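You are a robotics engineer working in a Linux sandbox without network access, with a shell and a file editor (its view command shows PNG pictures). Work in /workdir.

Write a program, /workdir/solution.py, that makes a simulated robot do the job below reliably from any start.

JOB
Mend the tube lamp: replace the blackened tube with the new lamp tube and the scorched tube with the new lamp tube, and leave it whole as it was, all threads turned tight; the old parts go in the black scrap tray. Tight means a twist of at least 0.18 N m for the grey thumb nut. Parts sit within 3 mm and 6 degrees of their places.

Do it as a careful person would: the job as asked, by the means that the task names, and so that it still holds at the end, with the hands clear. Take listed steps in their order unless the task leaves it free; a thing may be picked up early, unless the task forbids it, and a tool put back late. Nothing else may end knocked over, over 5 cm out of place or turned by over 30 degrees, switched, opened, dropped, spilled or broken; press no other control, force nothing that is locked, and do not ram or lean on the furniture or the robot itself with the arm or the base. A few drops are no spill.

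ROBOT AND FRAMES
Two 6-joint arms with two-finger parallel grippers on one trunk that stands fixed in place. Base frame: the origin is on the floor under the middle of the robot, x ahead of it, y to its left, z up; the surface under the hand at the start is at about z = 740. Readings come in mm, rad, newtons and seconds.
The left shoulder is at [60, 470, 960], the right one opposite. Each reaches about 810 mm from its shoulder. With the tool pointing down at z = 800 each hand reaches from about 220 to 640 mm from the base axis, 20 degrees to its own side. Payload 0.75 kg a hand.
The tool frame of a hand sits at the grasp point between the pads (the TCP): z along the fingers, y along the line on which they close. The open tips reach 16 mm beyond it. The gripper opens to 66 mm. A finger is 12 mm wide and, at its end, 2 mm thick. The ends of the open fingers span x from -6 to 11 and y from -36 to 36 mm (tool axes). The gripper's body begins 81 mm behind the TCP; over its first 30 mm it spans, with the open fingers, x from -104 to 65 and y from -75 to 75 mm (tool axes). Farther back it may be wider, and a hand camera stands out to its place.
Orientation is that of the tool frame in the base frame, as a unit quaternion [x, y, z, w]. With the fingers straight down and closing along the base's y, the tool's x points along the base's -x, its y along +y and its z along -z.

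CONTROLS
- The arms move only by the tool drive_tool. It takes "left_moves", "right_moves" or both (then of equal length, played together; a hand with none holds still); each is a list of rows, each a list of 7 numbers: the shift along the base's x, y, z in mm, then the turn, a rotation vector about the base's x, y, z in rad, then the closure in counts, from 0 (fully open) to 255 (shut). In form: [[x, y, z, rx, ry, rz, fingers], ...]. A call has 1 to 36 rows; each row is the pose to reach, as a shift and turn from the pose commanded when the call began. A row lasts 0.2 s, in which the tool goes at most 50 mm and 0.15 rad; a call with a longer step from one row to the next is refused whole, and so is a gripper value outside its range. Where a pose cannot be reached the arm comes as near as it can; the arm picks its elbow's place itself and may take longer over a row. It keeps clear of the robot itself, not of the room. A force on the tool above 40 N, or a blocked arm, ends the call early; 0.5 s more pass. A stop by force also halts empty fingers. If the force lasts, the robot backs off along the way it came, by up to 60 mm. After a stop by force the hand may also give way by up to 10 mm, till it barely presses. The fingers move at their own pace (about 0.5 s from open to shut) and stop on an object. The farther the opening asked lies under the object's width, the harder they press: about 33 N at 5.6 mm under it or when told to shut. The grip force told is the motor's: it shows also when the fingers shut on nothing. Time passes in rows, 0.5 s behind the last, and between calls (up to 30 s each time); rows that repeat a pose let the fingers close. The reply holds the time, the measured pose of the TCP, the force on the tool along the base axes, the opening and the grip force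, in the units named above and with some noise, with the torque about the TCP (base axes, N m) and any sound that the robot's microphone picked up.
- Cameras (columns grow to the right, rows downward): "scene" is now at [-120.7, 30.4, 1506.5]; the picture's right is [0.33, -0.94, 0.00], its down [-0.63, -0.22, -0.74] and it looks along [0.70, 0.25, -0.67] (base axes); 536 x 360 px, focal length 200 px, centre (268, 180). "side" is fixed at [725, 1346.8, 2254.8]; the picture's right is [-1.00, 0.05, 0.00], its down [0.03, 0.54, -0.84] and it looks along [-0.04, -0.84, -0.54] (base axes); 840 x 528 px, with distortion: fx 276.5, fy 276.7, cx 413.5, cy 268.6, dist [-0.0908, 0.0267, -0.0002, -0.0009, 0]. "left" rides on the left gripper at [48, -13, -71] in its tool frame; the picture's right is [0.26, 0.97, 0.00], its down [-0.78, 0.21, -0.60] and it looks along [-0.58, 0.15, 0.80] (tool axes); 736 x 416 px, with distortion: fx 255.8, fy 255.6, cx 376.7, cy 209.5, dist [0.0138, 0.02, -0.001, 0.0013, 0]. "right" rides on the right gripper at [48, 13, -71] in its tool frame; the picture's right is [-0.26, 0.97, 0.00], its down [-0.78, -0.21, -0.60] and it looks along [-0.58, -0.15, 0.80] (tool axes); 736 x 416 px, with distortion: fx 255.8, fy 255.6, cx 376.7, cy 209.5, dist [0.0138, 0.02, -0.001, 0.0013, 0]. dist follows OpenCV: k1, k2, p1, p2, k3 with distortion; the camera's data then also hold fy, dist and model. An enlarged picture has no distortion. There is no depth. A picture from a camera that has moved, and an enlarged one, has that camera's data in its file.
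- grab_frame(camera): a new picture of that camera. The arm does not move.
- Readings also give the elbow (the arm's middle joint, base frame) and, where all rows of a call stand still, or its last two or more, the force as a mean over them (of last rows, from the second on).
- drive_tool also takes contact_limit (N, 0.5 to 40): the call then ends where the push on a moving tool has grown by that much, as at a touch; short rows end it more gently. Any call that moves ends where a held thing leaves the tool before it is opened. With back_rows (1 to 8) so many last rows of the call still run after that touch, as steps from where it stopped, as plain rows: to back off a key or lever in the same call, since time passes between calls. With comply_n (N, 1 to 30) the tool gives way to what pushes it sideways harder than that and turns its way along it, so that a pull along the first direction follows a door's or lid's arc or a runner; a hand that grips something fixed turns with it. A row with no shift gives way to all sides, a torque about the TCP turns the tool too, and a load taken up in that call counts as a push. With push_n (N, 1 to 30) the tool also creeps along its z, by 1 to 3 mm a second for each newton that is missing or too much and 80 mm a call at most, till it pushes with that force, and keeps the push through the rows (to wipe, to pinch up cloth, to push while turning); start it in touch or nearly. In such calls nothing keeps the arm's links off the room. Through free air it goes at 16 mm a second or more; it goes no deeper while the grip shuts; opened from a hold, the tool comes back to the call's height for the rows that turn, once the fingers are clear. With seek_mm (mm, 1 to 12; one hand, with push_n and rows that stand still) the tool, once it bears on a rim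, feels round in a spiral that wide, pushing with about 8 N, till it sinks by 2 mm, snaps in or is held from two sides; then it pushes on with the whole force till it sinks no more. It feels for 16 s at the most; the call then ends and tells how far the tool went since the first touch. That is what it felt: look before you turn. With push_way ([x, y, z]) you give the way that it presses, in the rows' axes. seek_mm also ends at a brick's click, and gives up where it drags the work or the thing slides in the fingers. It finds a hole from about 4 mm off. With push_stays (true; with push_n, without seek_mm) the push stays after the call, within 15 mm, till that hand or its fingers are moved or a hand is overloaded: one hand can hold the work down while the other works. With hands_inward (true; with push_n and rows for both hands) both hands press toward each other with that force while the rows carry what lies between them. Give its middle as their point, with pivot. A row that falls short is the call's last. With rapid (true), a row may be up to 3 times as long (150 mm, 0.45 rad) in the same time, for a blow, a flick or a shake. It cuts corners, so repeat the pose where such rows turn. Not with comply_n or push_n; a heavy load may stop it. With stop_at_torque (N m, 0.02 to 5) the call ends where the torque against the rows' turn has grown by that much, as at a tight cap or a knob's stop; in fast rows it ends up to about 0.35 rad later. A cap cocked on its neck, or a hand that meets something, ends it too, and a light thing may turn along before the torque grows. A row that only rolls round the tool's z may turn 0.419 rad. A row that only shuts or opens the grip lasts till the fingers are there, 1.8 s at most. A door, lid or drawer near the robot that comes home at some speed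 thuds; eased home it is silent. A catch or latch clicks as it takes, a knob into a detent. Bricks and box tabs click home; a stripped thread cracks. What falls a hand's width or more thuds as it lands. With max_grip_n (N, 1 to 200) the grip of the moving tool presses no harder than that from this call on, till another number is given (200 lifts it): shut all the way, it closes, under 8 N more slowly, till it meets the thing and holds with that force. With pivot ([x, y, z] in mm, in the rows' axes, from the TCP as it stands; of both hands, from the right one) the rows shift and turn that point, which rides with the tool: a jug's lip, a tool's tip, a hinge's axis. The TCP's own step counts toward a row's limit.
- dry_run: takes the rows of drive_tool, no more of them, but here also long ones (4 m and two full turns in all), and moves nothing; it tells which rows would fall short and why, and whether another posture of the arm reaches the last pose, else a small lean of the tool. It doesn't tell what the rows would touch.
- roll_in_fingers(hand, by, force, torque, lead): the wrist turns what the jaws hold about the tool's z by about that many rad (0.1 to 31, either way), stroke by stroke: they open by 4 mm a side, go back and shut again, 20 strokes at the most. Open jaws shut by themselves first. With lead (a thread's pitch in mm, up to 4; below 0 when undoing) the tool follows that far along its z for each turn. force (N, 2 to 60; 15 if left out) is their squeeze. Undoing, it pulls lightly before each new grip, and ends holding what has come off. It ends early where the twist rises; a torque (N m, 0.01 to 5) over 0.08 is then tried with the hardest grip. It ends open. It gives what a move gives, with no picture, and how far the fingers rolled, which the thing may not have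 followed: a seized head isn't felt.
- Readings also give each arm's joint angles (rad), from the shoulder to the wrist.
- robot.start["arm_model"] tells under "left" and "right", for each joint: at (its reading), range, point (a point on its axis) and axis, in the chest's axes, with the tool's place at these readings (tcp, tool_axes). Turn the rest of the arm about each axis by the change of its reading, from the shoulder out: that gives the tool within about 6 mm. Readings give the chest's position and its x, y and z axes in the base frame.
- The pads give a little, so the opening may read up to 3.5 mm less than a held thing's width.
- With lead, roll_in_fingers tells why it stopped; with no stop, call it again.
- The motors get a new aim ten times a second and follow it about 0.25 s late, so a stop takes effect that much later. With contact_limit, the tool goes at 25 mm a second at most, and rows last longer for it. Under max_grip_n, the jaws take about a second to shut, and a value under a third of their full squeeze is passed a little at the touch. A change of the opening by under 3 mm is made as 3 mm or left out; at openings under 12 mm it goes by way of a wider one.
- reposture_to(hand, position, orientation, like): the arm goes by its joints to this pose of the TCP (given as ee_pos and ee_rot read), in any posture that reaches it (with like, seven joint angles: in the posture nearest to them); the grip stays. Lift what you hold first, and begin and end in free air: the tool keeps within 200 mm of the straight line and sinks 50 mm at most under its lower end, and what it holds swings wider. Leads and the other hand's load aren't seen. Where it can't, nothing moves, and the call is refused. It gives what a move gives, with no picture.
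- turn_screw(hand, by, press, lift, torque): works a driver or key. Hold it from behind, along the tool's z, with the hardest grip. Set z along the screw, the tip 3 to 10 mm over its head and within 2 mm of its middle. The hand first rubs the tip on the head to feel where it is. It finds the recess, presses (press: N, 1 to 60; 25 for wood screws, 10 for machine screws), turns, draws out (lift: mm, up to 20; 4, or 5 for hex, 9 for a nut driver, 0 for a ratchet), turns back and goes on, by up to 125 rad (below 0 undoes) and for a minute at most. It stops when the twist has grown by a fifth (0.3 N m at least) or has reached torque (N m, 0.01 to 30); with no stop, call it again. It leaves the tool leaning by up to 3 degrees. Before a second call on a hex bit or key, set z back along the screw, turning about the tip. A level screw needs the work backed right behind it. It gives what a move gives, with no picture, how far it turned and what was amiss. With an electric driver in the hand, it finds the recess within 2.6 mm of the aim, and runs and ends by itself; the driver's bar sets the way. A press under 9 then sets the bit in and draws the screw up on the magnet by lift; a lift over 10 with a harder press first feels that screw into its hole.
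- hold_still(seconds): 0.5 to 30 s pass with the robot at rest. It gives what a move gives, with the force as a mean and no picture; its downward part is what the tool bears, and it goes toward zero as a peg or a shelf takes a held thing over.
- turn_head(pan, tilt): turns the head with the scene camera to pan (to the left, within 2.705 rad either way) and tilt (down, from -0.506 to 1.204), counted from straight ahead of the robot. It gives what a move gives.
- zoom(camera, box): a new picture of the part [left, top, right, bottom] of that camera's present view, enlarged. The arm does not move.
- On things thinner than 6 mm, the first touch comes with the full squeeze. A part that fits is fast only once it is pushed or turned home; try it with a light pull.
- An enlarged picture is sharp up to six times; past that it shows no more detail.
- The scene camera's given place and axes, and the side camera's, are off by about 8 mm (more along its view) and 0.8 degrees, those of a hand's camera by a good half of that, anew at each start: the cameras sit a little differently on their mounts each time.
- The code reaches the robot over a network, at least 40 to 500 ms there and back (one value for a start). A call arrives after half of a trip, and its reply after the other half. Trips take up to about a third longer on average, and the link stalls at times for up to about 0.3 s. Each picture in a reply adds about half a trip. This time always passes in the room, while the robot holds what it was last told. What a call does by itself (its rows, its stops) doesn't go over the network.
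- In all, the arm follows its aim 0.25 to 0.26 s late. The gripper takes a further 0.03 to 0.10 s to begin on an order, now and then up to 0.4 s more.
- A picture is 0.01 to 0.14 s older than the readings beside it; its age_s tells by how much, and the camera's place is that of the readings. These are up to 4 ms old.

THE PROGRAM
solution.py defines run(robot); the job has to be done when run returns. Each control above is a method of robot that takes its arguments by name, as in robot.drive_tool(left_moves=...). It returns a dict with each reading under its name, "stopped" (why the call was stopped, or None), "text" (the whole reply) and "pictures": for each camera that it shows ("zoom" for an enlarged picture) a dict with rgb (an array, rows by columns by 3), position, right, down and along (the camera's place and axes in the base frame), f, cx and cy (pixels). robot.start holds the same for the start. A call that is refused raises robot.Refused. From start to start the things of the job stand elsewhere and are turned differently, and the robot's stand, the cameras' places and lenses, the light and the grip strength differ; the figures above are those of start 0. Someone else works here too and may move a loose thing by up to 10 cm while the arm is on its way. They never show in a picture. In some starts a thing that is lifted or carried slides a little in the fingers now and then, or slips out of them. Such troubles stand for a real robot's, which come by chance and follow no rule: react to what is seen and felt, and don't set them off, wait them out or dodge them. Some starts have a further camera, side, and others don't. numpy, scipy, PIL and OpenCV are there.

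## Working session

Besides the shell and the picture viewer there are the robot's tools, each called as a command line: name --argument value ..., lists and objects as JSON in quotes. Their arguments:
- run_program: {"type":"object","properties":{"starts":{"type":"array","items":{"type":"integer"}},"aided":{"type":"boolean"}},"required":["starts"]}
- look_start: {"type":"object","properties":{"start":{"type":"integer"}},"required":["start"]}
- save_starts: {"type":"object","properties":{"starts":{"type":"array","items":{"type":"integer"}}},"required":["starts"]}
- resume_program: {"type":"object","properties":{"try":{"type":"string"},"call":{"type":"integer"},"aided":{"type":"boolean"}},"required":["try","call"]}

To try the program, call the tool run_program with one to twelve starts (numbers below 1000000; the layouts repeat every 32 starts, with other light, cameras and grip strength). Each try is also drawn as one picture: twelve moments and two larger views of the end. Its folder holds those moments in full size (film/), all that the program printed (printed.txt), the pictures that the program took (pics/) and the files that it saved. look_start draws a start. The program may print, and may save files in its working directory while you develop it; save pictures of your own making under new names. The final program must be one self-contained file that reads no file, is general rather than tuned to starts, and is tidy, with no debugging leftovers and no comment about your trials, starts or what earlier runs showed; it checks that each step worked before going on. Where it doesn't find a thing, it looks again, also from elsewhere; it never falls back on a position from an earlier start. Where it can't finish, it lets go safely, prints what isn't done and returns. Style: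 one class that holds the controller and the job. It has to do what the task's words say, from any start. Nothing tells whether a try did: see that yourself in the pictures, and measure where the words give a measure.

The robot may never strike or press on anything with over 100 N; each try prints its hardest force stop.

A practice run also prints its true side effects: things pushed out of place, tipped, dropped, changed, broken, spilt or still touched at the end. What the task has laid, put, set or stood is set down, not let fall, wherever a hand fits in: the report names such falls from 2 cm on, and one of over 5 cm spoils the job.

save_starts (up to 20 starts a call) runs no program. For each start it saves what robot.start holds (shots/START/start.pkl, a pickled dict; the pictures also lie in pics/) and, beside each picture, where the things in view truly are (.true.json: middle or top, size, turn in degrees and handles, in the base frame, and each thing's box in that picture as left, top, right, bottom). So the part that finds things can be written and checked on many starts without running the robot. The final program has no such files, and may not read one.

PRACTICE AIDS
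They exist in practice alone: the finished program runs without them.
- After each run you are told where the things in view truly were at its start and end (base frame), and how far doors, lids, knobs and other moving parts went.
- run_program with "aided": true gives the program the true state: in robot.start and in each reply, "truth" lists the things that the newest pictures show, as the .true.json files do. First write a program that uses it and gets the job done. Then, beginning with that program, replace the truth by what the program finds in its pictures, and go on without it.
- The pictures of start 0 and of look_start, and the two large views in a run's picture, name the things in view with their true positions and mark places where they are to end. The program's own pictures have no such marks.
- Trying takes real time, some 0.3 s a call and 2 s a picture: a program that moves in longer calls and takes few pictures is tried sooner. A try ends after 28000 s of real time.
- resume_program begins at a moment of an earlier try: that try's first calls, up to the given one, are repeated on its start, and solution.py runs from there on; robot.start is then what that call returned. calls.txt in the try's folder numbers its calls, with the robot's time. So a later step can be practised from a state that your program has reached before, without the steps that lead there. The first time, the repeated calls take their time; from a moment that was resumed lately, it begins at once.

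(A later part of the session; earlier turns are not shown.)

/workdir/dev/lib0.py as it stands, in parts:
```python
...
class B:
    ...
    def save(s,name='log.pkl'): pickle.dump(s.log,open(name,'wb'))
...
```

```bash
cd /workdir && cat src/f_plan.py
```

```text
    # ---- planning

    def room(self, *things):
        """The distance of each of the map's cells from the trays, the loose things and the given ones."""
        covered = [footprint(thing.pose, thing.box) for thing in (self.stock, self.scrap, *self.loose, *things)]
        return depths(~np.any(covered, 0))

    def from_lamp(self):
        return depths(~footprint(self.lamp.pose, LAMP_BOX))

    def hand_is_clear(self, poses, *obstacles):
        """For a stack of poses, whether the hand's body keeps off the lamp, the clutter and any (map, height) given."""
        body = hand_points(poses)[:, HAND_POINTS[:, 2] < -50]
        clear = np.ones(len(poses), bool)
        for distances, height in ((self.from_lamp(), 124), (self.from_clutter, 250), *obstacles):
            clear &= ((map_values(distances, body) > 12) | (body[..., 2] > TABLE + height)).all(1)
        return clear

    def holder_margin(self, lamps):
        """The right arm's margin for pressing on the middle of the lamp's rear housing."""
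        place = facing(self.right, lamps @ shift(0, 125, FLANGE))
        return np.max([self.lifted_margin(self.right, place @ pinch([0, 0, 0], 0, lean), 30) for lean in (35, 50)], 0)

    def holder_grip(self, socket, brace):
        """How the right hand best presses on the lamp, in line with a socket and clear of the left hand there."""
        arm, lamp, grips, worth = self.right, resting(self.lamp), [], []
        in_line = SOCKETS[socket][0, 3]
        places = [shift(x, y - brace, FLANGE) for x in np.linspace(in_line + 20, 115, 11) for y in (114, 128)]
        places += [shift(124, y, 88) for y in (-45, 45)]
        tilts = list(product(range(-20, 41, 20), (20, 30, 38, 44), (0, 45, -45, 90, -90, 145, -145)))
        for swing, lean, roll in tilts:
            tilt = hand([0, 0, 0], swing, lean) @ turn(Z, roll)
            tips = apply(tilt, TIPS)
            grips += list(facing(arm, lamp @ places) @ shift(*-tips[tips[:, 2].argmin()]) @ tilt)
            worth += [(in_line - place[0, 3]) / 2 - abs(place[1, 3] - 100) / 20
                      - abs(swing) / 8 - ((lean - 30) / 8) ** 2 - abs(roll) / 50 for place in places]
        grips, worth = np.array(grips), worth + np.random.default_rng(self.tries).normal(0, 2 * self.tries, len(worth))
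        worth -= 40 * np.maximum(abs(solve(arm, grips)[:, 5]) - 2.55, 0)
        clear = self.hand_is_clear(grips, (self.room(), 80), (-self.from_edge, 45))
        margins = self.lifted_margin(arm, grips, 30)
        usable = np.flatnonzero(clear & (margins > 0))
        busy = [lamp @ SOCKETS[socket] @ shift(0, y, z) @ BASE_GRIP
                for y, z in ((2, 0), (-18, 0), (-18, 35), (0, 35), (-30, 70), (-30, 120))]
        if len(usable):
            gaps = hand_gaps(grips[usable], busy)
            best = (worth[usable] + 2 * np.minimum(gaps, 27) + 400 * np.minimum(margins[usable], 0.08)).argmax()
            g = inverse(lamp) @ grips[usable[best]]; print("holder", socket, apply(g, [5, 0, 16])[:2].round(), tilts[usable[best] // len(places)], gaps[best].round(), margins[usable[best]].round(2))  #D
            if gaps[best] > 18:
                return inverse(lamp) @ grips[usable[best]]
        return None

    def nut_margins(self, lamps, side):
        return np.array([self.lifted_margin(arm, facing(arm, lamps @ shift(side * STUD_X, 0, FLANGE)) @ NUT_GRIP, 30)
                         for arm in self.arms])

    def working_margin(self, lamps):
        """How well the arms reach all that they have to do on the lamp, for a stack of its poses."""
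        margins = [self.lifted_margin(self.left, lamps @ socket @ shift(y=y) @ BASE_GRIP, 40)
                   for socket in SOCKETS[::3] for y in (4, -18)]
        margins += [self.nut_margins(lamps, side).max(0) for side in SIDES]
        return np.min([*margins, self.holder_margin(lamps)], 0)

    def choose_grip(self, thing, *poses):
        """The arm and the grip that suit a thing best in all of these poses."""
        def worth(option):
            arm, grip = option
            return min(*self.lifted_margin(arm, np.array(poses) @ grip), 0.2) - 0.3 * (1 + grip[2, 2]) - 0.01 * arm.sign
        return max(product(self.arms, thing.grips), key=worth)

    def long_grip(self, arm, thing, grip):
        """For a grip that is too far away: one that takes the thing as if it lay level, leaning outward if need be."""
        upright, leans = levelled(thing.pose, grip[:3, 3]) @ grip, np.arange(0, 25, 2)
        tips, across = apply(upright, TIPS).mean(0), facing(arm, upright)[:3, 1]
        poses = np.array([shift(z=lean / 5) @ about(tips, turn(across, -lean)) @ upright for lean in leans])
        margins = self.reach_margin(arm, poses) - (poses[:, 2, 2] > -0.58)
        best = (np.minimum(margins, 0.02) - leans / 250).argmax()
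        if margins[best] < -0.04:
            raise InterruptedError(f"the {thing.name} is out of reach")
        return inverse(thing.pose) @ poses[best]

    def plate_margins(self, plate, poses):
        """The margins for holding the hood or the reflector, by arm and grip."""
        return np.array([self.lifted_margin(arm, poses @ grip, 70) for arm in self.arms for grip in plate.grips])

    def plate_places(self, plate, room, overhang):
        """The poses in which a plate can lie on the table, and how clear of other things each is."""
        roomy = (np.minimum(room, self.from_clutter) > 80) & (self.from_edge > 50)
        points = MAP_POINTS[::2, ::2][roomy[::2, ::2]]
        places = arrange(points[points[:, 0] < 720] - plate.box[0][2] * Z, np.arange(-180, 180, 10))
        clear = np.min([least(self.from_clutter, places, plate.box) - 10, least(room, places, plate.box),
                        least(self.from_edge, places, plate.box) + overhang], 0)
        return places[clear > 5], clear[clear > 5]

    def way_is_clear(self, plate, start, end):
        """Whether a plate can be carried from one pose to the other without coming near the clutter."""
        arm, grip = self.choose_grip(plate, start, end)
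        path = self.route(arm, solve(arm, start @ grip) - arm.offsets, end @ grip, 200, 1)
        poses = np.array([forward(arm, q + arm.offsets) for q in path]) @ inverse(grip)
        return least(self.from_clutter, poses, plate.box).min() > 15

    def lamp_can_slide(self, goal, room):
        """Whether the lamp gets to a pose without coming nearer to anything than it is now, or than is safe."""
        here = resting(self.lamp)
        steps = np.linspace(0, difference(goal, here), 9)
        poses = np.array([shift(*step[:3]) @ here @ rotation(step[3:]) for step in steps])
        gaps = least(np.minimum(room, self.from_clutter), poses, LAMP_BOX)
        return gaps.min() >= min(gaps[0] - 2, 12)

    def plan_bench(self, stay):
        """Where the lamp is best worked on (None: where it is), and where its hood can wait meanwhile.

        stay is what it is worth, in mm of dragging, to leave the lamp where it stands."""
        here, room = resting(self.lamp), self.room()
        steps = np.array([[x, y, 0] for x in range(-150, 151, 10) for y in range(-300, 201, 10)])
        lamps = np.concatenate([[here], arrange(here[:3, 3] + steps, yaw_of(here) + np.arange(-70, 21, 10))])
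        cost = np.linalg.norm(lamps[:, :2, 3] - here[:2, 3], axis=1)
        cost += 3 * np.degrees(np.arccos(np.clip(lamps[:, :2, 0] @ here[:2, 0], -1, 1)))
        cost += 1.2 * np.maximum(waist_lever(self.left, lamps, lamps[:, :3, 1]) - 250, 0)
        spare = np.min([least(self.from_clutter, lamps, LAMP_BOX) - 10, least(self.from_edge, lamps, LAMP_BOX),
                        least(room, lamps, LAMP_BOX) - 35, 100 * self.working_margin(lamps) - 2], 0)
        spare[0] = min(least(room, lamps[:1], LAMP_BOX)[0] - 35, 100 * self.working_margin(here) - 2)
        cost[1:] += 12 * np.maximum(12 - spare[1:], 0)
        cost[0] += (150 - 40 * spare[0]) * (spare[0] < 0) - stay

        hoods, clear = self.plate_places(self.hood, room, 40)
        reaches = self.plate_margins(self.hood, hoods) > 0.08

        plans = []
        for k in np.argsort(cost)[:250]:
            if plans and cost[k] > min(plan.cost for plan in plans):
                break
            usable = np.flatnonzero(reaches[self.plate_margins(self.hood, lamps[k]) > (0.12 if k else 0.03)].any(0))
            if not len(usable) or not self.lamp_can_slide(lamps[k], room):
                continue
            from_lamp = depths(~footprint(lamps[k], LAMP_BOX)) - 6 * (k > 0)
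            gap = np.minimum(clear[usable], least(from_lamp, hoods[usable], HOOD_BOX))
            extra = 8 * np.maximum(28 - gap, 0) + np.linalg.norm(hoods[usable, :2, 3] - lamps[k][:2, 3], axis=1) / 20
            for j in shortlist(extra):
                if gap[j] > 5 and self.way_is_clear(self.hood, lamps[k], hoods[usable[j]]):
                    plans.append(Record(lamp=lamps[k] if k else None, hood=hoods[usable[j]], cost=cost[k] + extra[j]))
                    plans[-1].gap, plans[-1].spare = gap[j], spare[k]  #D
                    break
        if not plans:
            raise RuntimeError("there is no room for the hood")
        return min(plans, key=lambda plan: plan.cost)

    def reflector_place(self):
        """Where the reflector can wait: on the table, well off the clutter, which may overhang; else on the hood."""
        plate, lamp = self.reflector, resting(self.lamp)
        places, clear = self.plate_places(plate, self.room(self.lamp, Record(pose=self.hood.place, box=HOOD_BOX)), 0)
        reached = (self.plate_margins(plate, places) > 0.08)[self.plate_margins(plate, lamp) > 0.03].any(0)
        usable = reached & (least(self.from_clutter, places, plate.box) > 34)
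        places, clear = places[usable], clear[usable]
        for k in shortlist(8 * np.maximum(30 - clear, 0) + np.linalg.norm(places[:, :2, 3] - lamp[:2, 3], axis=1) / 20):
            if clear[k] > 10 and self.way_is_clear(plate, lamp, places[k]):
                print("reflector place", places[k][:2, 3], clear[k].round())  #D
                return places[k]
        return None

    def nut_place(self, arm):
        """A bare spot near the arm's hand where a nut is out of the way and the hand has room round it."""
        plates = [Record(pose=plate.place, box=plate.box)
                  for plate in (self.hood, self.reflector) if plate.place is not None]
        from_tall = np.minimum(self.from_lamp(), self.from_clutter)[::2, ::2].ravel()
        from_low = np.minimum(self.room(*plates) - 10, self.from_edge)[::2, ::2].ravel()
        places = facing(arm, arrange(MAP_POINTS[::2, ::2].reshape(-1, 3), [0]))
        clear = np.min([from_tall - 110, from_low - 35, 50 * self.lifted_margin(arm, places @ NUT_GRIP, 80) - 5], 0)
        far = np.linalg.norm(places[:, :3, 3] - self.tool(arm)[:3, 3], axis=1)
        best = (np.minimum(clear, 15) + np.minimum(from_tall, 170) / 20 - far / 100).argmax()
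        print("nut place", places[best][:2, 3], clear[best].round(), from_tall[best].round())  #D
        return places[best]

    def nut_grip(self, nut):
        """A grip on a loose nut, as upright as the things round it allow; another one at each try."""
        grips = np.array([pinch(3 * Z, heading, lean) for lean in (0, 20, -20, 35)
                          for heading in sorted(range(-150, 151, 30), key=abs)])
        usable = grips[self.hand_is_clear(nut.pose @ grips) & (self.lifted_margin(nut.arm, nut.pose @ grips) > 0.03)]
        if not len(usable):
            raise InterruptedError("the hand can't get at the nut")
        return usable[self.tries % len(usable)]

    def bare_place(self, arm):
        """A spot of the table where the hand can leave whatever it carries."""
        thing = arm.thing
        room = np.min([self.room(self.lamp), self.from_edge, self.from_clutter - 40], 0)
        places = arrange(MAP_POINTS[::4, ::4].reshape(-1, 3) - thing.box[0][2] * Z, range(0, 360, 20))
        reach = 150 * self.lifted_margin(arm, places @ inverse(arm.held))
        return places[np.minimum(least(room, places, thing.box), reach).argmax()]
```

```bash
cd /workdir && cat src/d_ctl.py
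```

```text
# ---------------------------------------------------------------- the controller and the job

# A mishap after which a step is tried again raises InterruptedError; the other troubles end the job.
TROUBLES = (InterruptedError, RuntimeError, ValueError, LookupError)
OPEN = 66.0
TIGHT, FIRM = 0.24, 0.30
CARRY_LEVEL = 935.0
SWEEPS = {"left": [(420, 720), (600, 620), (420, 500), (600, 380), (430, 300), (440, 150), (430, 0)],
          "right": [(420, -450), (600, -300), (420, -200), (620, -60), (430, -40), (440, 120)]}
STANDING = (6, 6, 2.5, 0.5, 0.5, 2)
HANDOVER = shift(370, 0, 1080) @ turn(Y, 10) @ turn(X, -90)
BASE_GRIP = pinch([0, -12, -7], 90, 25)
GLASS_GRIP = turn(Y, 180) @ pinch([0, -65, -6], 90, 20)
DROOP = shift(y=-3) @ turn(X, 3.5)
NUT_GRIP = pinch([0, 0, 3], 0)
LEANS = (0, 10, -10, 20, -20, 30)
NUDGES = np.array([ZERO, ZERO, Y, -Y, X, -X])
TILTS = [angle * axis for axis in (X, Y) for angle in (-16, -6, 6, 16)]
SLOPES = [turn(axis, angle) for axis in unit(np.array([X, X + Y, Y, Y - X])) for angle in (-42, -22, 22, 42)]

# The ways into the seats: poses, each with a push and with how far above it the plate may come to a halt.
# The reflector goes in by one corner, and is squared by the seat's walls.
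HOOD_WAY = [(tipped(0, -0.5, 36), ZERO, 0), (tipped(0, -0.5, 14), ZERO, 5), (tipped(0, 0, -3), ZERO, 5.5)]
REFLECTOR_WAY = [(tipped(1.2, 1.2, 14, 2.7, 2), ZERO, 0), (tipped(1.2, 1.2, 5, 2.7, 2), ZERO, 2.7),
                 (tipped(-1.5, 1.2, 5, 2.7, 2), -2.5 * X, 2.7), (tipped(-1, 1.2, 1, 2.7, -0.5), -1.5 * X, 5.5),
                 (tipped(0, -2, 1, 2.7), -3 * Y, 3.6), (tipped(0, -1, -3), -1.5 * Y, 4.4)]


def make_thing(name, shape, box, pose, **handling):
    """level: the height at which its frame rests; floors: where else it may land, over the table; swing: how far
    it may turn unseen; tilts: how it may lie askew; slopes: how it may lean on something after a fall;
    shuns: what it may be mistaken for; cover: how much of it a search has to see; share: how much of that has to
    match. handling: grips, width, squeeze, slip (in the fingers) and so on."""
    usual = dict(floors=(), swing=60, tilts=(), slopes=(), shuns=(), cover=0.33, share=0.55, mounted=False, socket=None)
    return Record(name=name, shape=shape, box=box, pose=pose, level=pose[2, 3], **{**usual, **handling})


def resting(thing):
    """Where a thing would be if it stood level on what it last rested on."""
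    pose = levelled(thing.pose, thing.shape.centre)
    return shift(z=thing.level - pose[2, 3]) @ pose


def middle_of(thing, pose):
    return apply(pose, np.mean(thing.box, 0))


def size_of(thing):
    return norm(np.subtract(*thing.box)[:2])


class Mender:
    """The controller of both arms, and the job."""

    def __init__(self, robot):
        self.robot = robot
        self.reading = robot.start
        self.left, self.right = self.make_arm("left", -1), self.make_arm("right", 1)
        self.arms = [self.left, self.right]
        self.lamp = self.hood = self.reflector = self.stock = self.scrap = None
        self.home = self.from_edge = self.from_clutter = None
        self.loose, self.nuts, self.filled = [], [], set(range(len(SOCKETS)))
        self.replies = ""
        self.tries = 0
        self.holding_lamp = False

    def make_arm(self, name, sign):
        arm = Record(name=name, sign=sign, shoulder=np.array([60.0, -470.0 * sign, 960.0]),
                     parked=hand([290, -560 * sign, 1060], 0), opening=OPEN,
                     thing=None, held=None, synced=False, rise=0.0, driven=np.zeros(6, bool),
                     offsets=np.zeros(6), way=np.zeros(6), give=np.zeros(6), bias=np.zeros((2, 6)))
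        picture = self.robot.start["pictures"].get(name) or self.robot.grab_frame(camera=name)["pictures"][name]
        camera = shift(*picture["position"])
        camera[:3, :3] = Rotation.from_matrix(np.c_[picture["right"], picture["down"], picture["along"]]).as_matrix()
        arm.camera = inverse(self.read_pose(arm)) @ camera
        arm.command = self.joints(arm)
        return arm

    # ---- readings

    def call(self, control, **arguments):
        try:
            self.reading = getattr(self.robot, control)(**arguments)
        except self.robot.Refused as refusal:
            raise InterruptedError(f"the robot refused {control} ({refusal})") from refusal
        self.replies += self.reading["text"]
        return self.reading

    def read_pose(self, arm):
        pose = shift(*self.reading[arm.name + "_ee_pos"])
        pose[:3, :3] = Rotation.from_quat(self.reading[arm.name + "_ee_rot"]).as_matrix()
        return pose

    def joints(self, arm):
        """The joints' readings, made finer with the TCP's."""
        q = np.array(self.reading[arm.name + "_joint angles"])[JOINTS]
        slope = jacobian(arm, q)[:3]
        rest = self.reading[arm.name + "_ee_pos"] - forward(arm, q)[:3, 3]
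        return q + slope.T @ np.linalg.solve(slope @ slope.T + 4e4 * np.eye(3), rest)

    def width(self, arm):
        return self.reading[arm.name + "_gripper_width"]

    def tool(self, arm):
        """The tool's true pose, as far as the joints' offsets are known."""
        return forward(arm, self.joints(arm) + arm.offsets)

    def margin(self, arm, poses):
        """How far the arm stays from its limits (rad, or 100 mm of its reach) at a pose or at each of a stack."""
        q = solve(arm, poses) - arm.offsets
        return np.minimum(np.minimum(q - JOINT_LOW, JOINT_HIGH - q).min(-1), (REACH - stretch(arm, poses)) / 100)

    def reach_margin(self, arm, poses):
        """Like margin, for only those limits that keep the hand from going farther out."""
        lift = solve(arm, poses)[..., 1] - arm.offsets[1]
        return np.minimum(JOINT_HIGH[1] - lift, (REACH - stretch(arm, poses)) / 100)

    def lifted_margin(self, arm, poses, lift=50):
        return np.minimum(self.margin(arm, poses), self.margin(arm, shift(z=lift) @ poses))

    # ---- motion

    def lag(self, arm, q, way):
        """How far each joint comes to rest from its command after moving the given way."""
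        load = gravity(q)
        sag = [0.0005, 0.001, 0.007, 0, 0.0005, 0] + load * [0, 0.048, 0, 0, 0.015, 0]
        friction = [0.0025, 0.002, 0.004, 0.0025, 0.004, 0.0035] + abs(load) * [0, 0.03, 0.011, 0, 0, 0]
        return sag - way * friction + (arm.bias[0] * (1 - way) + arm.bias[1] * (1 + way)) / 2

    def commands(self, arm, path, force=(0, 0, 0)):
        """Joint commands that lead the joints along a path in spite of sag and friction, and end with a push."""
        anchor = self.joints(arm)
        lag = anchor - arm.command + arm.give
        give = jacobian(arm, path[-1])[:3].T @ force / 1000 / STIFFNESS
        arm.driven = np.zeros(6, bool)
        result = []
        for q, share in zip(path, ease(len(path))):
            moved = abs(q - anchor) > 0.0012
            arm.way = np.where(moved, np.sign(q - anchor), arm.way)
            arm.driven |= moved
            lag = np.where(moved, self.lag(arm, q, arm.way), lag)
            anchor = np.where(moved, q, anchor)
            result.append(q - lag + arm.give + share * (give - arm.give))
        arm.give = give
        return result

    def send(self, arm, commands, openings=None, **options):
        """Play joint commands and openings as rows, in as many calls as that takes."""
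        rows, last, swing = [], arm.command, 0.42 if options.get("rapid") else 0.14
        for q, opening in zip(commands, openings or [arm.opening] * len(commands)):
            step = difference(forward(arm, q), forward(arm, last))
            parts = int(max(norm(step[:3]) / 45, norm(step[3:]) / swing)) + 1
            rows += [(last + (q - last) * (k + 1) / parts, opening) for k in range(parts)]
            last = q
        while rows:
            origin, moves, spin = forward(arm, arm.command), [], np.zeros(3)
            for q, opening in rows[:36]:
                step = difference(forward(arm, q), origin)
                if norm(step[3:]) > 1 and step[3:] @ spin < 0:
                    step[3:] -= 2 * np.pi * unit(step[3:])
                if moves and norm(step[3:] - spin) > 1.06 * swing:
                    break
                spin = step[3:]
                moves.append([*map(float, step), float(np.clip(255 * (1 - opening / OPEN), 0, 255))])
            reply = self.call("drive_tool", **{arm.name + "_moves": moves}, **options)
            (arm.command, arm.opening), rows = rows[len(moves) - 1], rows[len(moves):]
            stopped = self.arms if reply["stopped"] else [arm] * ("out of reach" in reply["text"])
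            for each in stopped:
                each.command = self.joints(each) - self.lag(each, self.joints(each), 0)
                each.give, each.synced = np.zeros(6), False
            self.check_hold(arm)
            if stopped:
                raise InterruptedError(f"the {arm.name} arm was stopped")

    def check_path(self, arm, path):
        """Raise InterruptedError if a joint path would bring the hand up against the other one."""
        gaps = hand_gaps([forward(arm, q + arm.offsets) for q in path], [self.tool(self.arms[arm is self.left])])
        if gaps.min() < 35: print("      gap", gaps.min().round())  #D
        if gaps.min() < min(14, gaps[0] - 3):
            raise InterruptedError("the hands are in each other's way")

    def check_hold(self, arm):
        """Raise InterruptedError if what the hand carried has left it."""
        thing = arm.thing
        if thing and self.width(arm) < thing.width - 5:
            thing.pose, arm.thing = self.tool(arm) @ arm.held, None
            raise InterruptedError(f"the {thing.name} slipped out of the fingers")

    def route(self, arm, start, goal, speed, spin):
        """Joint angles along a straight line, with the wrist turning the way that its limits allow."""
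        q0, q1 = start + arm.offsets, solve(arm, goal)
        origin = forward(arm, q0)[:3, 3]
        count = int(np.ceil(5 * max(norm(goal[:3, 3] - origin) / speed, abs(q1 - q0)[[0, 3, 5]].max() / spin,
                                    norm(difference(goal, forward(arm, q0))[3:]) / spin))) + 2
        path = []
        for share in ease(count):
            q = q0 + share * (q1 - q0)
            pose = forward(arm, q)
            pose[:3, 3] = origin + share * (goal[:3, 3] - origin)
            q += (solve(arm, pose) - q + np.pi) % (2 * np.pi) - np.pi
            end = JOINT_END if q[4] > JOINT_LOW[4] else np.inf  # with a straight wrist only the two rolls' sum counts
            path.append(np.clip(q - arm.offsets, -end, end))
        return path

    def move(self, arm, *goals, speed=140, spin=0.45, free=True, force=(0, 0, 0), **options):
        path = [self.joints(arm)]
        for goal in goals:
            path += self.route(arm, path[-1], goal, speed, spin)
        self.check_path(arm, path)
        self.send(arm, self.commands(arm, path[1:], force), **options)
        self.note(arm, path[-1], free)  #D
        if free and arm.synced:
            error = np.clip(self.joints(arm) - path[-1], -0.012, 0.012)
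            for k, way in enumerate(SIDES):
                arm.bias[k] += 0.15 * error * (arm.driven & (arm.way == way))

    def settle(self, arm, goal, within):
        """Move till the hand rests at a goal. The joints stick and slip, so each further try is content with less."""
        for slack in 1 + 0.6 * np.arange(6):
            error = difference(goal, self.tool(arm)) / slack
            if norm(error[:3]) < within and norm(error[3:]) < 0.012:
                break
            self.move(arm, goal, speed=30)

    def jump(self, arm, goal):
        """Go by the joints through free air; this also makes the command known."""
        q = solve(arm, goal) - arm.offsets
        command = self.commands(arm, [q])[0]
        pose = forward(arm, command)
        self.call("reposture_to", hand=arm.name, position=pose[:3, 3].tolist(),
                  orientation=Rotation.from_matrix(pose[:3, :3]).as_quat().tolist(),
                  like=np.insert(command, 2, 0).tolist())
        arm.command, arm.synced = command, True
        self.note(arm, q, "jump")  #D
        self.check_hold(arm)

    def travel(self, arm, goal):
        """Go to a goal by way of a level that clears everything on the table."""
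        here = self.tool(arm)
        raised = [within_reach(arm, shift(z=max(CARRY_LEVEL - pose[2, 3], 0)) @ pose) for pose in (here, goal)]
        if not arm.synced:
            self.move(arm, raised[0])
            self.jump(arm, self.tool(arm))
        elif norm(goal[:2, 3] - here[:2, 3]) < 25 and norm(difference(goal, here)[3:]) < 0.3:
            raised = []
        self.move(arm, *[pose for pose in raised if pose[2, 3] < CARRY_LEVEL + 1], within_reach(arm, goal))

    def play(self, arm, *parts, **options):
        """One call made of joint paths, of poses to go to slowly and of openings for the fingers."""
        path, openings, opening = [self.joints(arm)], [], arm.opening
        for part in parts:
            if np.isscalar(part):
                part, opening = path[-1:] * 2, part
            elif isinstance(part, np.ndarray):
                part = self.route(arm, path[-1], part, 40, 0.45)
            path += part
            openings += [opening] * len(part)
        self.send(arm, self.commands(arm, path[1:]), openings, **options)

    def press(self, arm, force):
        """Make the hand push with a force on what it touches, whatever it pushed with before."""
        q = self.joints(arm)
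        slope = jacobian(arm, q)
        arm.way = np.clip(np.linalg.solve(slope, np.r_[unit(force), 0, 0, 0]) / 0.0003, -1, 1)
        arm.give = slope[:3].T @ force / 1000 / STIFFNESS
        goal = q - self.lag(arm, q, arm.way) + arm.give
        self.send(arm, [arm.command + share * (goal - arm.command) for share in ease(4)])

    def relax(self, arm):
        self.press(arm, np.zeros(3))

    def shove(self, arm, goal, beyond, force):
        """One brisk push: the hand is sent beyond a goal for a moment, and ends pushing there with a force."""
        far, near = (solve(arm, pose) - arm.offsets for pose in (shift(*beyond) @ goal, goal))
        command = self.commands(arm, [far], force)[0]
        self.send(arm, [command] + [command + near - far] * 2)

    def twist(self, arm):
        """The torque, in N m, that holds the wrist back from where it was told to roll."""
        q = self.joints(arm)
        return (STIFFNESS * arm.way * (arm.command + self.lag(arm, q, arm.way) - q))[5]

    def grip(self, arm, opening, force=None):
        options = {} if force is None else {"max_grip_n": force}
        self.send(arm, [arm.command] * 2, [opening] * 2, **options)
        return self.width(arm)

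    def park(self, arm):
        self.travel(arm, arm.parked)

    # ---- seeing

    def look(self, arm, masked=True):
        picture = self.robot.grab_frame(camera=arm.name)["pictures"][arm.name]
        tool = self.tool(arm)
        view = make_view(picture, tool @ arm.camera)
        view.arm, view.q, view.tool, view.width = arm, self.joints(arm), tool, self.width(arm)
        view.picture = picture  #D
        if masked:
            self.mask_fingers(view)
        return view

    def mask_fingers(self, view):
        for hull in finger_hulls(view.width):
            block(view, apply(view.tool, hull))

    def calibrate_camera(self, arm, views, narrow):
        """Find how the camera sits on the hand from the edges of the open fingers.

        A view of them half shut tells the true fit from those that follow a wrong edge."""
        def refit(start):
            return track(views, shape, shift(), (6, 6, 6, 0.5, 0.5, 0.5), (8, 5, 3), start)

        def worth(fit):
            return fit.score + 3 * track([narrow], half_shut, fit.pose, (0.2, 0.2, 0.2, 0.05, 0.05, 0.05), (3,)).score

        shape, half_shut = finger_model(views[0].width), finger_model(narrow.width)
        for view in (*views, narrow):
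            view.pose = arm.camera
        sight = unit(PAD - arm.camera[:3, 3])
        fit = max((refit(locate(view, fingers, shift(*depth * sight), (3, 3, 3, 0.6, 0.6, 0.6), 35).pose)
                   for view, fingers in ((views[0], shape), (views[-1], shape), (narrow, half_shut))
                   for depth in range(-16, 17, 8)), key=worth)
        fit = max((refit(fit.pose @ shift(0, y, z)) for y in (-2, 0, 2) for z in (-4, 0, 4)), key=worth)
        print(arm.name, "camera", (inverse(fit.pose) @ arm.camera)[:3, 3], round(fit.share, 2), round((worth(fit) - fit.score) / 3))  #D
        arm.camera = inverse(fit.pose) @ arm.camera
        for view in views:
            view.pose = view.tool @ arm.camera
            self.mask_fingers(view)

    def calibrate_joints(self, fixes):
        """Fit the joints' offsets and the lamp's place to sightings of the lamp; those far off count for little."""
        def residuals(x):
            lamp, offsets = on_table(*x[12:]), {"left": x[:6], "right": x[6:12]}
            rows = [x[:12] / 0.078]
            for arm, q, relative in fixes:
                error = about(-FLANGE * Z, inverse(lamp) @ forward(arm, q + offsets[arm.name]) @ relative)
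                rows.append(np.arcsinh(np.r_[error[:3, 3] / 2, rotvec(error) / 0.0065]))
            return np.concatenate(rows)
        start = np.r_[self.left.offsets, self.right.offsets, self.lamp.pose[:2, 3], yaw_of(self.lamp.pose)]
        x = least_squares(residuals, start, method="lm", ftol=1e-6).x
        self.left.offsets, self.right.offsets, self.lamp.pose = x[:6], x[6:12], on_table(*x[12:])

    def viewpoints(self, arm, target, count):
        """Well spread tool poses from which the camera sees a point from above, clear of the fingers."""
        random = np.random.default_rng(0)
        sight = unit(np.array([-0.3, -0.13 * arm.sign, 0.93]))
        across = unit(np.cross(target - arm.shoulder, Z))
        poses = []
        for lean, nearest in ((20, 170), (35, 170), (50, 170), (65, 170), (65, 290)):
            for _ in range(600):
                pose = (turn(across, random.uniform(-10, lean)) @ turn(np.cross(across, Z), random.uniform(-15, 15))
                        @ hand([0, 0, 0], random.uniform(-160, 160)))
                line_of_sight, distance = pose[:3, :3] @ sight, nearest + random.uniform(0, 130)
                pose[:3, 3] = target - distance * line_of_sight - apply(pose, arm.camera[:3, 3])
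                free = pose[2, 3] > TABLE + 190 and pose[0, 3] > 200
                if free and line_of_sight[2] < -0.55 and self.margin(arm, pose) > 0.08:
                    poses.append(pose)
            if len(poses) > 80:
                break
        if not poses:
            return []
        angles = np.array([solve(arm, pose) for pose in poses]) * [2, 2, 1.5, 1, 1, 0.5]
        chosen = [int(np.linalg.norm(angles - angles.mean(0), axis=1).argmin())]
        while len(chosen) < min(count, len(poses)):
            chosen.append(int(np.linalg.norm(angles[:, None] - angles[chosen], axis=2).min(1).argmax()))
        return [poses[k] for k in sorted(chosen, key=lambda k: angles[k, 5])]

    def aimed(self, arm, target, distance):
        """A tool pose from which the camera sees a point between the fingers, from as high above as it can."""
        sight = unit(np.array([-0.36, -0.13 * arm.sign, 0.92]))
        outward = np.degrees(np.arctan2(*(target - arm.shoulder)[1::-1]))
        for lean in range(-20, 60, 5):
            pose = hand([0, 0, 0], outward, lean)
            pose[:3, 3] = target - apply(pose, arm.camera[:3, 3] + distance * sight)
            if self.margin(arm, pose) > 0.1:
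                return pose
        return None

    def overlook(self, arm):
        """Views of the table on an arm's side, with which the hand's camera is also calibrated."""
        aside = 45 * NUDGES[self.tries % len(NUDGES)]
        poses = [self.aimed(arm, aside + [*target, TABLE + 50], 460) for target in SWEEPS[arm.name]]
        views = []
        for pose in poses:
            if pose is not None and pose[2, 3] > 980:
                self.jump(arm, pose)
                views.append(self.look(arm, masked=False))
        self.grip(arm, 20)
        narrow = self.look(arm, masked=False)
        self.grip(arm, OPEN)
        self.park(arm)
        self.calibrate_camera(arm, views, narrow)
        return views
```

```bash
cd /workdir && ls runs/065_start395 | grep -E 'd06[4-7]|d07[34]' | head -40; ls runs/065_start395 | grep -v '^d[0-9]' | head -30; sed -n '645,672p' runs/065_start395/calls.txt | cut -c1-160
```

```text
d0648_fix_lamp.jpg
d0652_fix_hood.jpg
d0654_fix_hood.jpg
d0656_fix_hood.jpg
d0660_held_hood.jpg
d0663_held_hood.jpg
d0671_held_hood.jpg
d0675_held_hood.jpg
d0732_held_hood.jpg
d0741_fix_lamp.jpg
d0744_find_lamp.jpg
d0747_fix_lamp.jpg
calls.txt
film
film.png
log.pkl
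out.txt
pics
printed.txt
solution.py
state_arrange_bench.pkl
state_black.pkl
state_change_tubes.pkl
state_hood.pkl
state_nuts.pkl
state_open_up.pkl
state_reflector.pkl
state_scorc.pkl
state_survey.pkl
645 1496.8 s drive_tool
646 1504.7 s drive_tool
647 1506.2 s drive_tool
648 1506.5 s grab_frame
649 1515.0 s drive_tool
650 1517.8 s drive_tool
651 1519.0 s drive_tool
652 1519.4 s grab_frame
653 1521.9 s drive_tool
654 1522.2 s grab_frame
655 1526.0 s drive_tool
656 1526.4 s grab_frame
657 1530.8 s drive_tool
658 1532.3 s drive_tool
659 1534.6 s drive_tool
660 1535.0 s grab_frame
661 1543.9 s drive_tool
662 1546.6 s drive_tool
663 1547.0 s grab_frame
664 1549.9 s drive_tool
665 1551.4 s drive_tool
666 1552.9 s drive_tool
667 1554.4 s drive_tool
668 1555.9 s drive_tool
669 1564.1 s drive_tool
670 1567.0 s drive_tool
671 1567.4 s grab_frame
672 1570.3 s drive_tool
```

```bash
cd /workdir && cat src/e_find.py
```

```text
    # ---- finding things

    def fits_in(self, views, shape, low, high, yaws, cell=4.0, floor=TABLE, doubt=(10, 10, 6, 2, 2, 4), swing=False):
        """All fits of a model that stands somewhere in a region, the best first."""
        fits = []
        for view in views:
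            for guess in search(view, shape, low, high, yaws, cell, 2 if len(views) > 1 else 5, floor):
                fits.append(locate(view, shape, guess, doubt, 10, swing))
                fits[-1].view = view
        return sorted(fits, key=lambda fit: -fit.score)

    def survey(self):
        """Look over the table with both hands, and find what stands on it."""
        for arm in self.arms:
            self.jump(arm, arm.parked)
        views = [view for arm in self.arms for view in self.overlook(arm)]
        views += self.find_lamp(views[3:7] + views[-4:])
        for view in views:
            view.tool = forward(view.arm, view.q + view.arm.offsets)
            view.pose = view.tool @ view.arm.camera
        self.map_table([[view for view in views if view.arm is arm] for arm in self.arms])

    def find_lamp(self, views):
        """Find the lamp and calibrate both arms on it; give the closer views that this takes."""
        shape, doubt, closer = closed_lamp(), (20, 20, 20, 4, 4, 4), []
        fits = self.fits_in(views, shape, (280, -200), (620, 480), np.arange(-170, -9, 4.0), doubt=doubt, swing=True)
        if not fits or fits[0].share < 0.65:
            raise InterruptedError("the lamp is not to be seen")
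        self.lamp = make_thing("lamp", shape, LAMP_BOX, on_table(*fits[0].pose[:2, 3], yaw_of(fits[0].pose)))
        fixes = [(fit.view.arm, fit.view.q, inverse(fit.view.tool) @ fit.pose) for fit in fits
                 if fit.share > 0.65 and fit.score > fits[0].score / 2 and norm((fit.pose - fits[0].pose)[:3, 3]) < 120]
        for arm in self.arms:
            self.calibrate_joints(fixes)
            for pose in self.viewpoints(arm, apply(self.lamp.pose, [0, 20, FLANGE]), 7):
                self.jump(arm, pose)
                view = self.look(arm)
                closer.append(view)
                fit = locate(view, shape, self.lamp.pose, doubt, 45, True)
                if fit.share > 0.65 and fit.support > 60:
                    fixes.append((arm, view.q, inverse(view.tool) @ fit.pose))
                    self.calibrate_joints(fixes)
            self.park(arm)
            if sum(seer is arm for seer, _, _ in fixes) < 2:
                raise InterruptedError(f"the {arm.name} hand doesn't see the lamp")
        print(np.degrees(self.left.offsets), np.degrees(self.right.offsets), self.lamp.pose[:2, 3], yaw_of(self.lamp.pose), len(fixes))  #D
        return closer

    def map_table(self, own):
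        """Find the trays, the table's edges and whatever else stands on it, in each hand's own views."""
        trays = []
        for name, shape, views, low, high in (("tube tray", stock_model(), own[0][:5], (280, 200), (640, 780)),
                                              ("scrap tray", scrap_model(), own[1][:5], (280, -580), (660, -20))):
            fit = best_of(self.fits_in(views, shape, low, high, np.arange(-180, 0, 5.0)))
            if not fit or fit.share < 0.7:
                raise InterruptedError(f"the {name} is not to be seen")
            trays.append(make_thing(name, shape, TRAY_BOX, on_table(*fit.pose[:2, 3], yaw_of(fit.pose))))
        self.stock, self.scrap = trays
        self.scrap.cover = 0.42
        likeness = np.concatenate([wood_likeness(views, self.lamp.pose) for views in own])
        votes, looks = (likeness > 0.55).sum(0), np.isfinite(likeness).sum(0)
        wood = (votes > 0) & (votes >= 0.5 * looks) | (looks == 0) & footprint(self.lamp.pose, LAMP_BOX, 70)
        wood |= footprint(self.lamp.pose, LAMP_BOX, 12)
        rows = np.flatnonzero(wood[:, 30:80].mean(1) > 0.7)
        top = np.zeros_like(wood)
        top[rows[0]:rows[-1] + 1, np.flatnonzero(wood[rows].mean(0) > 0.5)[0]:] = True
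        clutter = top & ~wood & (MAP_POINTS[..., 0] > 500)
        for tray in trays:
            clutter &= ~footprint(tray.pose, TRAY_BOX, 25)
        self.from_edge = depths(top)
        self.from_clutter = depths(cv2.morphologyEx(clutter.astype(np.uint8), cv2.MORPH_OPEN, np.ones((9, 9))) == 0)

    def look_past(self, arm):
        """A view in which what the hand carries is blanked out."""
        view = self.look(arm)
        if arm.thing:
            block(view, apply(view.tool @ arm.held, corners(*np.array(arm.thing.box) + [[-2], [2]])))
        return view

    def is_apart(self, thing, pose):
        """Whether a place is not that of another thing of the same kind, be it loose or in the lamp."""
        others = [(other.box, other.pose) for other in self.loose if other is not thing]
        others += [(TUBE_BOX, self.lamp.pose @ SOCKETS[k]) for k in self.filled]
        others += [(NUT_BOX, self.stud(nut.arm, nut.side)) for nut in self.nuts if nut.mounted]
        middle = middle_of(thing, pose)
        return all(norm(middle_of(thing, other) - middle) > 17 for box, other in others if box == thing.box)

    def is_plausible(self, view, thing, fit):
        plain = roughness(view, apply(fit.pose, thing.shape.plain)) < 0.24
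        return plain and fit.support > 8 and fit.spread[:2].max() < 3.6 and self.is_apart(thing, fit.pose)

    def in_place(self, view, thing, reach):
        """The best fit of a thing where it was last known to be."""
        level = resting(thing)
        guesses = [level] + [thing.pose] * bool(thing.pose[2, 2] < 0.9993 or abs(thing.pose - level)[2, 3] > 6)
        return best_of(locate(view, thing.shape, guess, STANDING, reach) for guess in guesses)

    def fix(self, arm, thing, reach=25):
        """Correct a thing's place from where the hand is now; tell whether it is seen there.

        A poor fit is also tried farther along the thing's edges, in case it was moved."""
        view, level = self.look_past(arm), resting(thing)
        fit = self.in_place(view, thing, reach)
        if fit.share < 0.9:
            fit = self.askew(view, thing, fit, level)
        if fit.share < 0.85:
            for step in np.concatenate([np.outer((-75, -50, -25, 25, 50, 75), axis) for axis in (X, Y)]):
                rival = locate(view, thing.shape, level @ shift(*step), STANDING, 25)
                better = rival.share > max(fit.share + 0.05, 0.75) and rival.score > fit.score + 3
                if better and self.is_apart(thing, rival.pose):
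                    fit = rival
        self.debug("fix " + thing.name, view, thing.shape, fit, thing.pose)  #D
        if not self.believe(view, thing, fit):
            return False
        arm.rise = np.clip((apply(fit.pose, thing.shape.centre) - apply(level, thing.shape.centre))[2], -5, 5)
        return True

    def refine(self, arm, thing, reach, doubt, *elsewhere):
        """Like fix, for a thing that this hand has just seen from nearby."""
        view, guesses = self.look_past(arm), [shift(z=arm.rise) @ resting(thing), *elsewhere]
        fit = best_of(locate(view, thing.shape, guess, doubt, reach) for guess in guesses)
        self.debug("refine " + thing.name, view, thing.shape, fit, thing.pose)  #D
        return self.believe(view, thing, fit)

    def believe(self, view, thing, fit):
        """Take a fit for the thing's place if it is a good one; tell whether it is."""
        seen = fit.share > thing.share and self.is_plausible(view, thing, fit)
        if seen:
            thing.pose = fit.pose
        return seen

    def askew(self, view, thing, fit, near):
        """The fit, or a clearly better one of the thing lying tilted near a pose."""
        guesses = [near @ about(thing.shape.centre, rotation(np.radians(tilt))) for tilt in thing.tilts]
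        rivals = [locate(view, thing.shape, guess, (8, 8, 8, 4, 4, 4), 25) for guess in guesses]
        return best_of([fit] + [rival for rival in rivals if rival.score > fit.score + 4])

    def lying_fits(self, view, thing, yaws, reach):
        """Fits of a thing that lies about level, in its last known place or round it."""
        levels = [thing.level] + [TABLE + floor for floor in thing.floors if abs(TABLE + floor - thing.level) > 6]
        fits = [fit for level in levels
                for fit in self.fits_in([view], thing.shape, thing.pose[:2, 3] - reach, thing.pose[:2, 3] + reach,
                                        yaws, 1 + size_of(thing) / 120, level, (10, 10, 3, 2, 2, 4))]
        fits.append(self.in_place(view, thing, 12))
        fits[-1].score += 8 * (fits[-1].share > 0.85)
        fits = sorted((fit for fit in fits if self.is_apart(thing, fit.pose)), key=lambda fit: -fit.score)
        return fits + [self.askew(view, thing, fit, fit.pose) for fit in fits[:3] if fits[0].share < 0.9]

    def leaning_fits(self, view, thing, yaws):
        """Good fits of a thing that has fallen from where it was last known to be, and leans on something."""
        pivot, fits = np.r_[thing.pose[:2, 3], TABLE + 60], []
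        for slope in (about(pivot, slope) for slope in thing.slopes):
            sloped = Record(**{**vars(view), "pose": inverse(slope) @ view.pose})
            guesses = search(sloped, thing.shape, pivot[:2] - 120, pivot[:2] + 120, yaws, 3.3, 2,
                             pivot[2] - thing.shape.centre[2])
            fits += [locate(view, thing.shape, slope @ guess, (15, 15, 20, 8, 8, 5), 15) for guess in guesses]
        return [fit for fit in fits if fit.share > 0.8]

    def find(self, arm, thing):
        """Search for a thing round its last known place, from above and from other sides; wider after each mishap."""
        reach = 150 + 40 * min(self.tries, 5)
        middle = facing(arm, shift(*middle_of(thing, resting(thing))))
        yaws = yaw_of(thing.pose) + np.arange(-thing.swing, thing.swing + 1, 5.0)
        beside = [side * arm.sign * Y for side in (230, 170, -230, -170)]
        for offset in beside if arm.thing else reach * np.array([ZERO, 0.85 * Y, -0.85 * Y, -0.6 * X, 0.6 * X]):
            pose = self.aimed(arm, apply(middle, offset), 110 + reach + 0.4 * size_of(thing))
            if pose is None or pose[2, 3] < CARRY_LEVEL - 30:
                continue
            self.travel(arm, pose)
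            if not arm.thing and arm.opening < OPEN:
                self.grip(arm, OPEN)
            view = self.look_past(arm)
            for other in thing.shuns:
                block(view, apply(other.pose, corners(*other.box)))
            fits = self.lying_fits(view, thing, yaws, reach) + self.leaning_fits(view, thing, yaws)
            fits = [fit for fit in fits if self.is_plausible(view, thing, fit)]
            fit = max(fits, key=lambda fit: fit.score * fit.share, default=None)
            if fit: self.debug("find " + thing.name, view, thing.shape, fit, thing.pose)  #D
            if fit and fit.share > 0.72 and fit.cover > thing.cover:
                thing.pose, level = fit.pose, levelled(fit.pose, thing.shape.centre)[2, 3]
                if thing.floors and abs(level - thing.level) > 5:
                    thing.level = level
                return
        raise InterruptedError(f"the {thing.name} is not to be seen")

    def fix_held(self, arm):
        """Measure how the thing lies in the fingers. A larger slip is believed only where it fits clearly better."""
        view, thing = self.look(arm), arm.thing
        guess = view.tool @ between_pads(arm.held)
        fit = locate(view, thing.shape, guess, np.minimum(thing.slip, (2, 2, 1, 0.6, 0.6, 0.6)), 10)
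        tilted = [view.tool @ about(PAD, turn(Y, tilt)) @ between_pads(arm.held) for tilt in (0, -6, 6)]
        slipped = best_of(locate(view, thing.shape, pose, thing.slip, 25) for pose in tilted)
        if slipped.score > fit.score + 1: print(f"      loose {slipped.score:.1f} {slipped.share:.2f} tight {fit.score:.1f} {fit.share:.2f}")  #D
        if slipped.score > fit.score + 4:
            fit = slipped
        self.debug("held " + thing.name, view, thing.shape, fit, guess)  #D
        if fit.share > 0.5:
            arm.held = inverse(view.tool) @ fit.pose

    # ---- taking and leaving things

    def hover(self, arm, thing, relative, opening=None):
        """Bring the hand to a pose that is tied to a thing, and see the thing from there."""
        for _ in range(3):
            self.travel(arm, thing.pose @ relative)
            if opening is not None and opening != arm.opening:
                self.grip(arm, opening)
            expected = thing.pose
            if not self.fix(arm, thing):
                self.find(arm, thing)
            elif norm(difference(thing.pose @ relative, expected @ relative)[:3]) < 15:
                return
        raise InterruptedError(f"the {thing.name} is not where it seemed to be")

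    def close_in(self, arm, thing, grip, opening, back=70):
        """Put the open fingers round a grip on a thing, looking on the way down."""
        self.hover(arm, thing, grip @ shift(z=-back), opening)
        if min(self.reach_margin(arm, shift(z=lift) @ thing.pose @ grip) for lift in (0, 45)) < 0:
            grip = self.long_grip(arm, thing, grip)
        for heights, speed in (((22,), 70), ((6, 0), 40)):
            expected = thing.pose @ grip
            self.move(arm, *[shift(z=height) @ expected for height in heights], speed=speed)
            if not self.fix(arm, thing, 15) or norm(difference(thing.pose @ grip, expected)[:3]) > 9:
                raise InterruptedError(f"the {thing.name} has gone from its place")
        self.settle(arm, thing.pose @ grip, 1.0)
        self.show(arm, "closed in", thing.pose @ grip)  #D
        miss = difference(thing.pose @ grip, self.tool(arm))
        if norm(miss[:2]) > 4 or not -4 < miss[2] < 5:
            raise InterruptedError(f"the fingers don't get round the {thing.name}")

    def grasp(self, arm, thing):
        if abs(self.grip(arm, 0, thing.squeeze) - thing.width) > 3.5:
            raise InterruptedError(f"the fingers missed the {thing.name}")
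        arm.thing, arm.held = thing, between_pads(inverse(self.tool(arm)) @ thing.pose)
        self.show(arm, "grasped " + thing.name, thing.pose)  #D

    def pick(self, arm, thing, grip):
        """Lift a thing that lies free."""
        self.close_in(arm, thing, grip, min(thing.width + 20, 44))
        self.grasp(arm, thing)
        self.move(arm, shift(z=45) @ self.tool(arm), speed=50)
        self.fix_held(arm)

    def let_go(self, arm, room=16):
        """Stop pushing and open the fingers by so much."""
        self.relax(arm)
        if arm.thing:
            arm.thing.pose, arm.thing = self.tool(arm) @ arm.held, None
        self.grip(arm, min(self.width(arm) + room, OPEN))

    def put_down(self, arm, place, room=16):
        """Carry the thing to a place, lower it until it rests there and leave it."""
        thing = arm.thing
        self.travel(arm, shift(z=35) @ place @ inverse(arm.held))
        self.fix_held(arm)
        goal = place @ inverse(arm.held)
        self.move(arm, shift(z=7) @ goal, speed=50)
        thing.level = place[2, 3]
        for depth in range(1, 17, 3):
            self.move(arm, shift(z=-depth) @ goal, speed=15, free=False)
            self.show(arm, f"down {depth}", goal)  #D
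            if self.tool(arm)[2, 3] > goal[2, 3] - depth + 2.5:
                break
        else:
            raise InterruptedError(f"the {thing.name} finds nothing to rest on")
        self.let_go(arm, room)
        self.move(arm, shift(z=45) @ self.tool(arm), speed=60)
```

```bash
cd /workdir && python3 -c "
from PIL import Image
fs=['d0648_fix_lamp','d0652_fix_hood','d0656_fix_hood','d0660_held_hood','d0663_held_hood','d0741_fix_lamp']
ims=[Image.open('runs/065_start395/'+f+'.jpg') for f in fs]
w,h=ims[0].size
print(w,h)
S=Image.new('RGB',(2*w,3*h))
for i,im in enumerate(ims): S.paste(im,((i%2)*w,(i//2)*h))
S.thumbnail((1600,1600)); S.save('v/a.png')
"
```

```text
736 416
```

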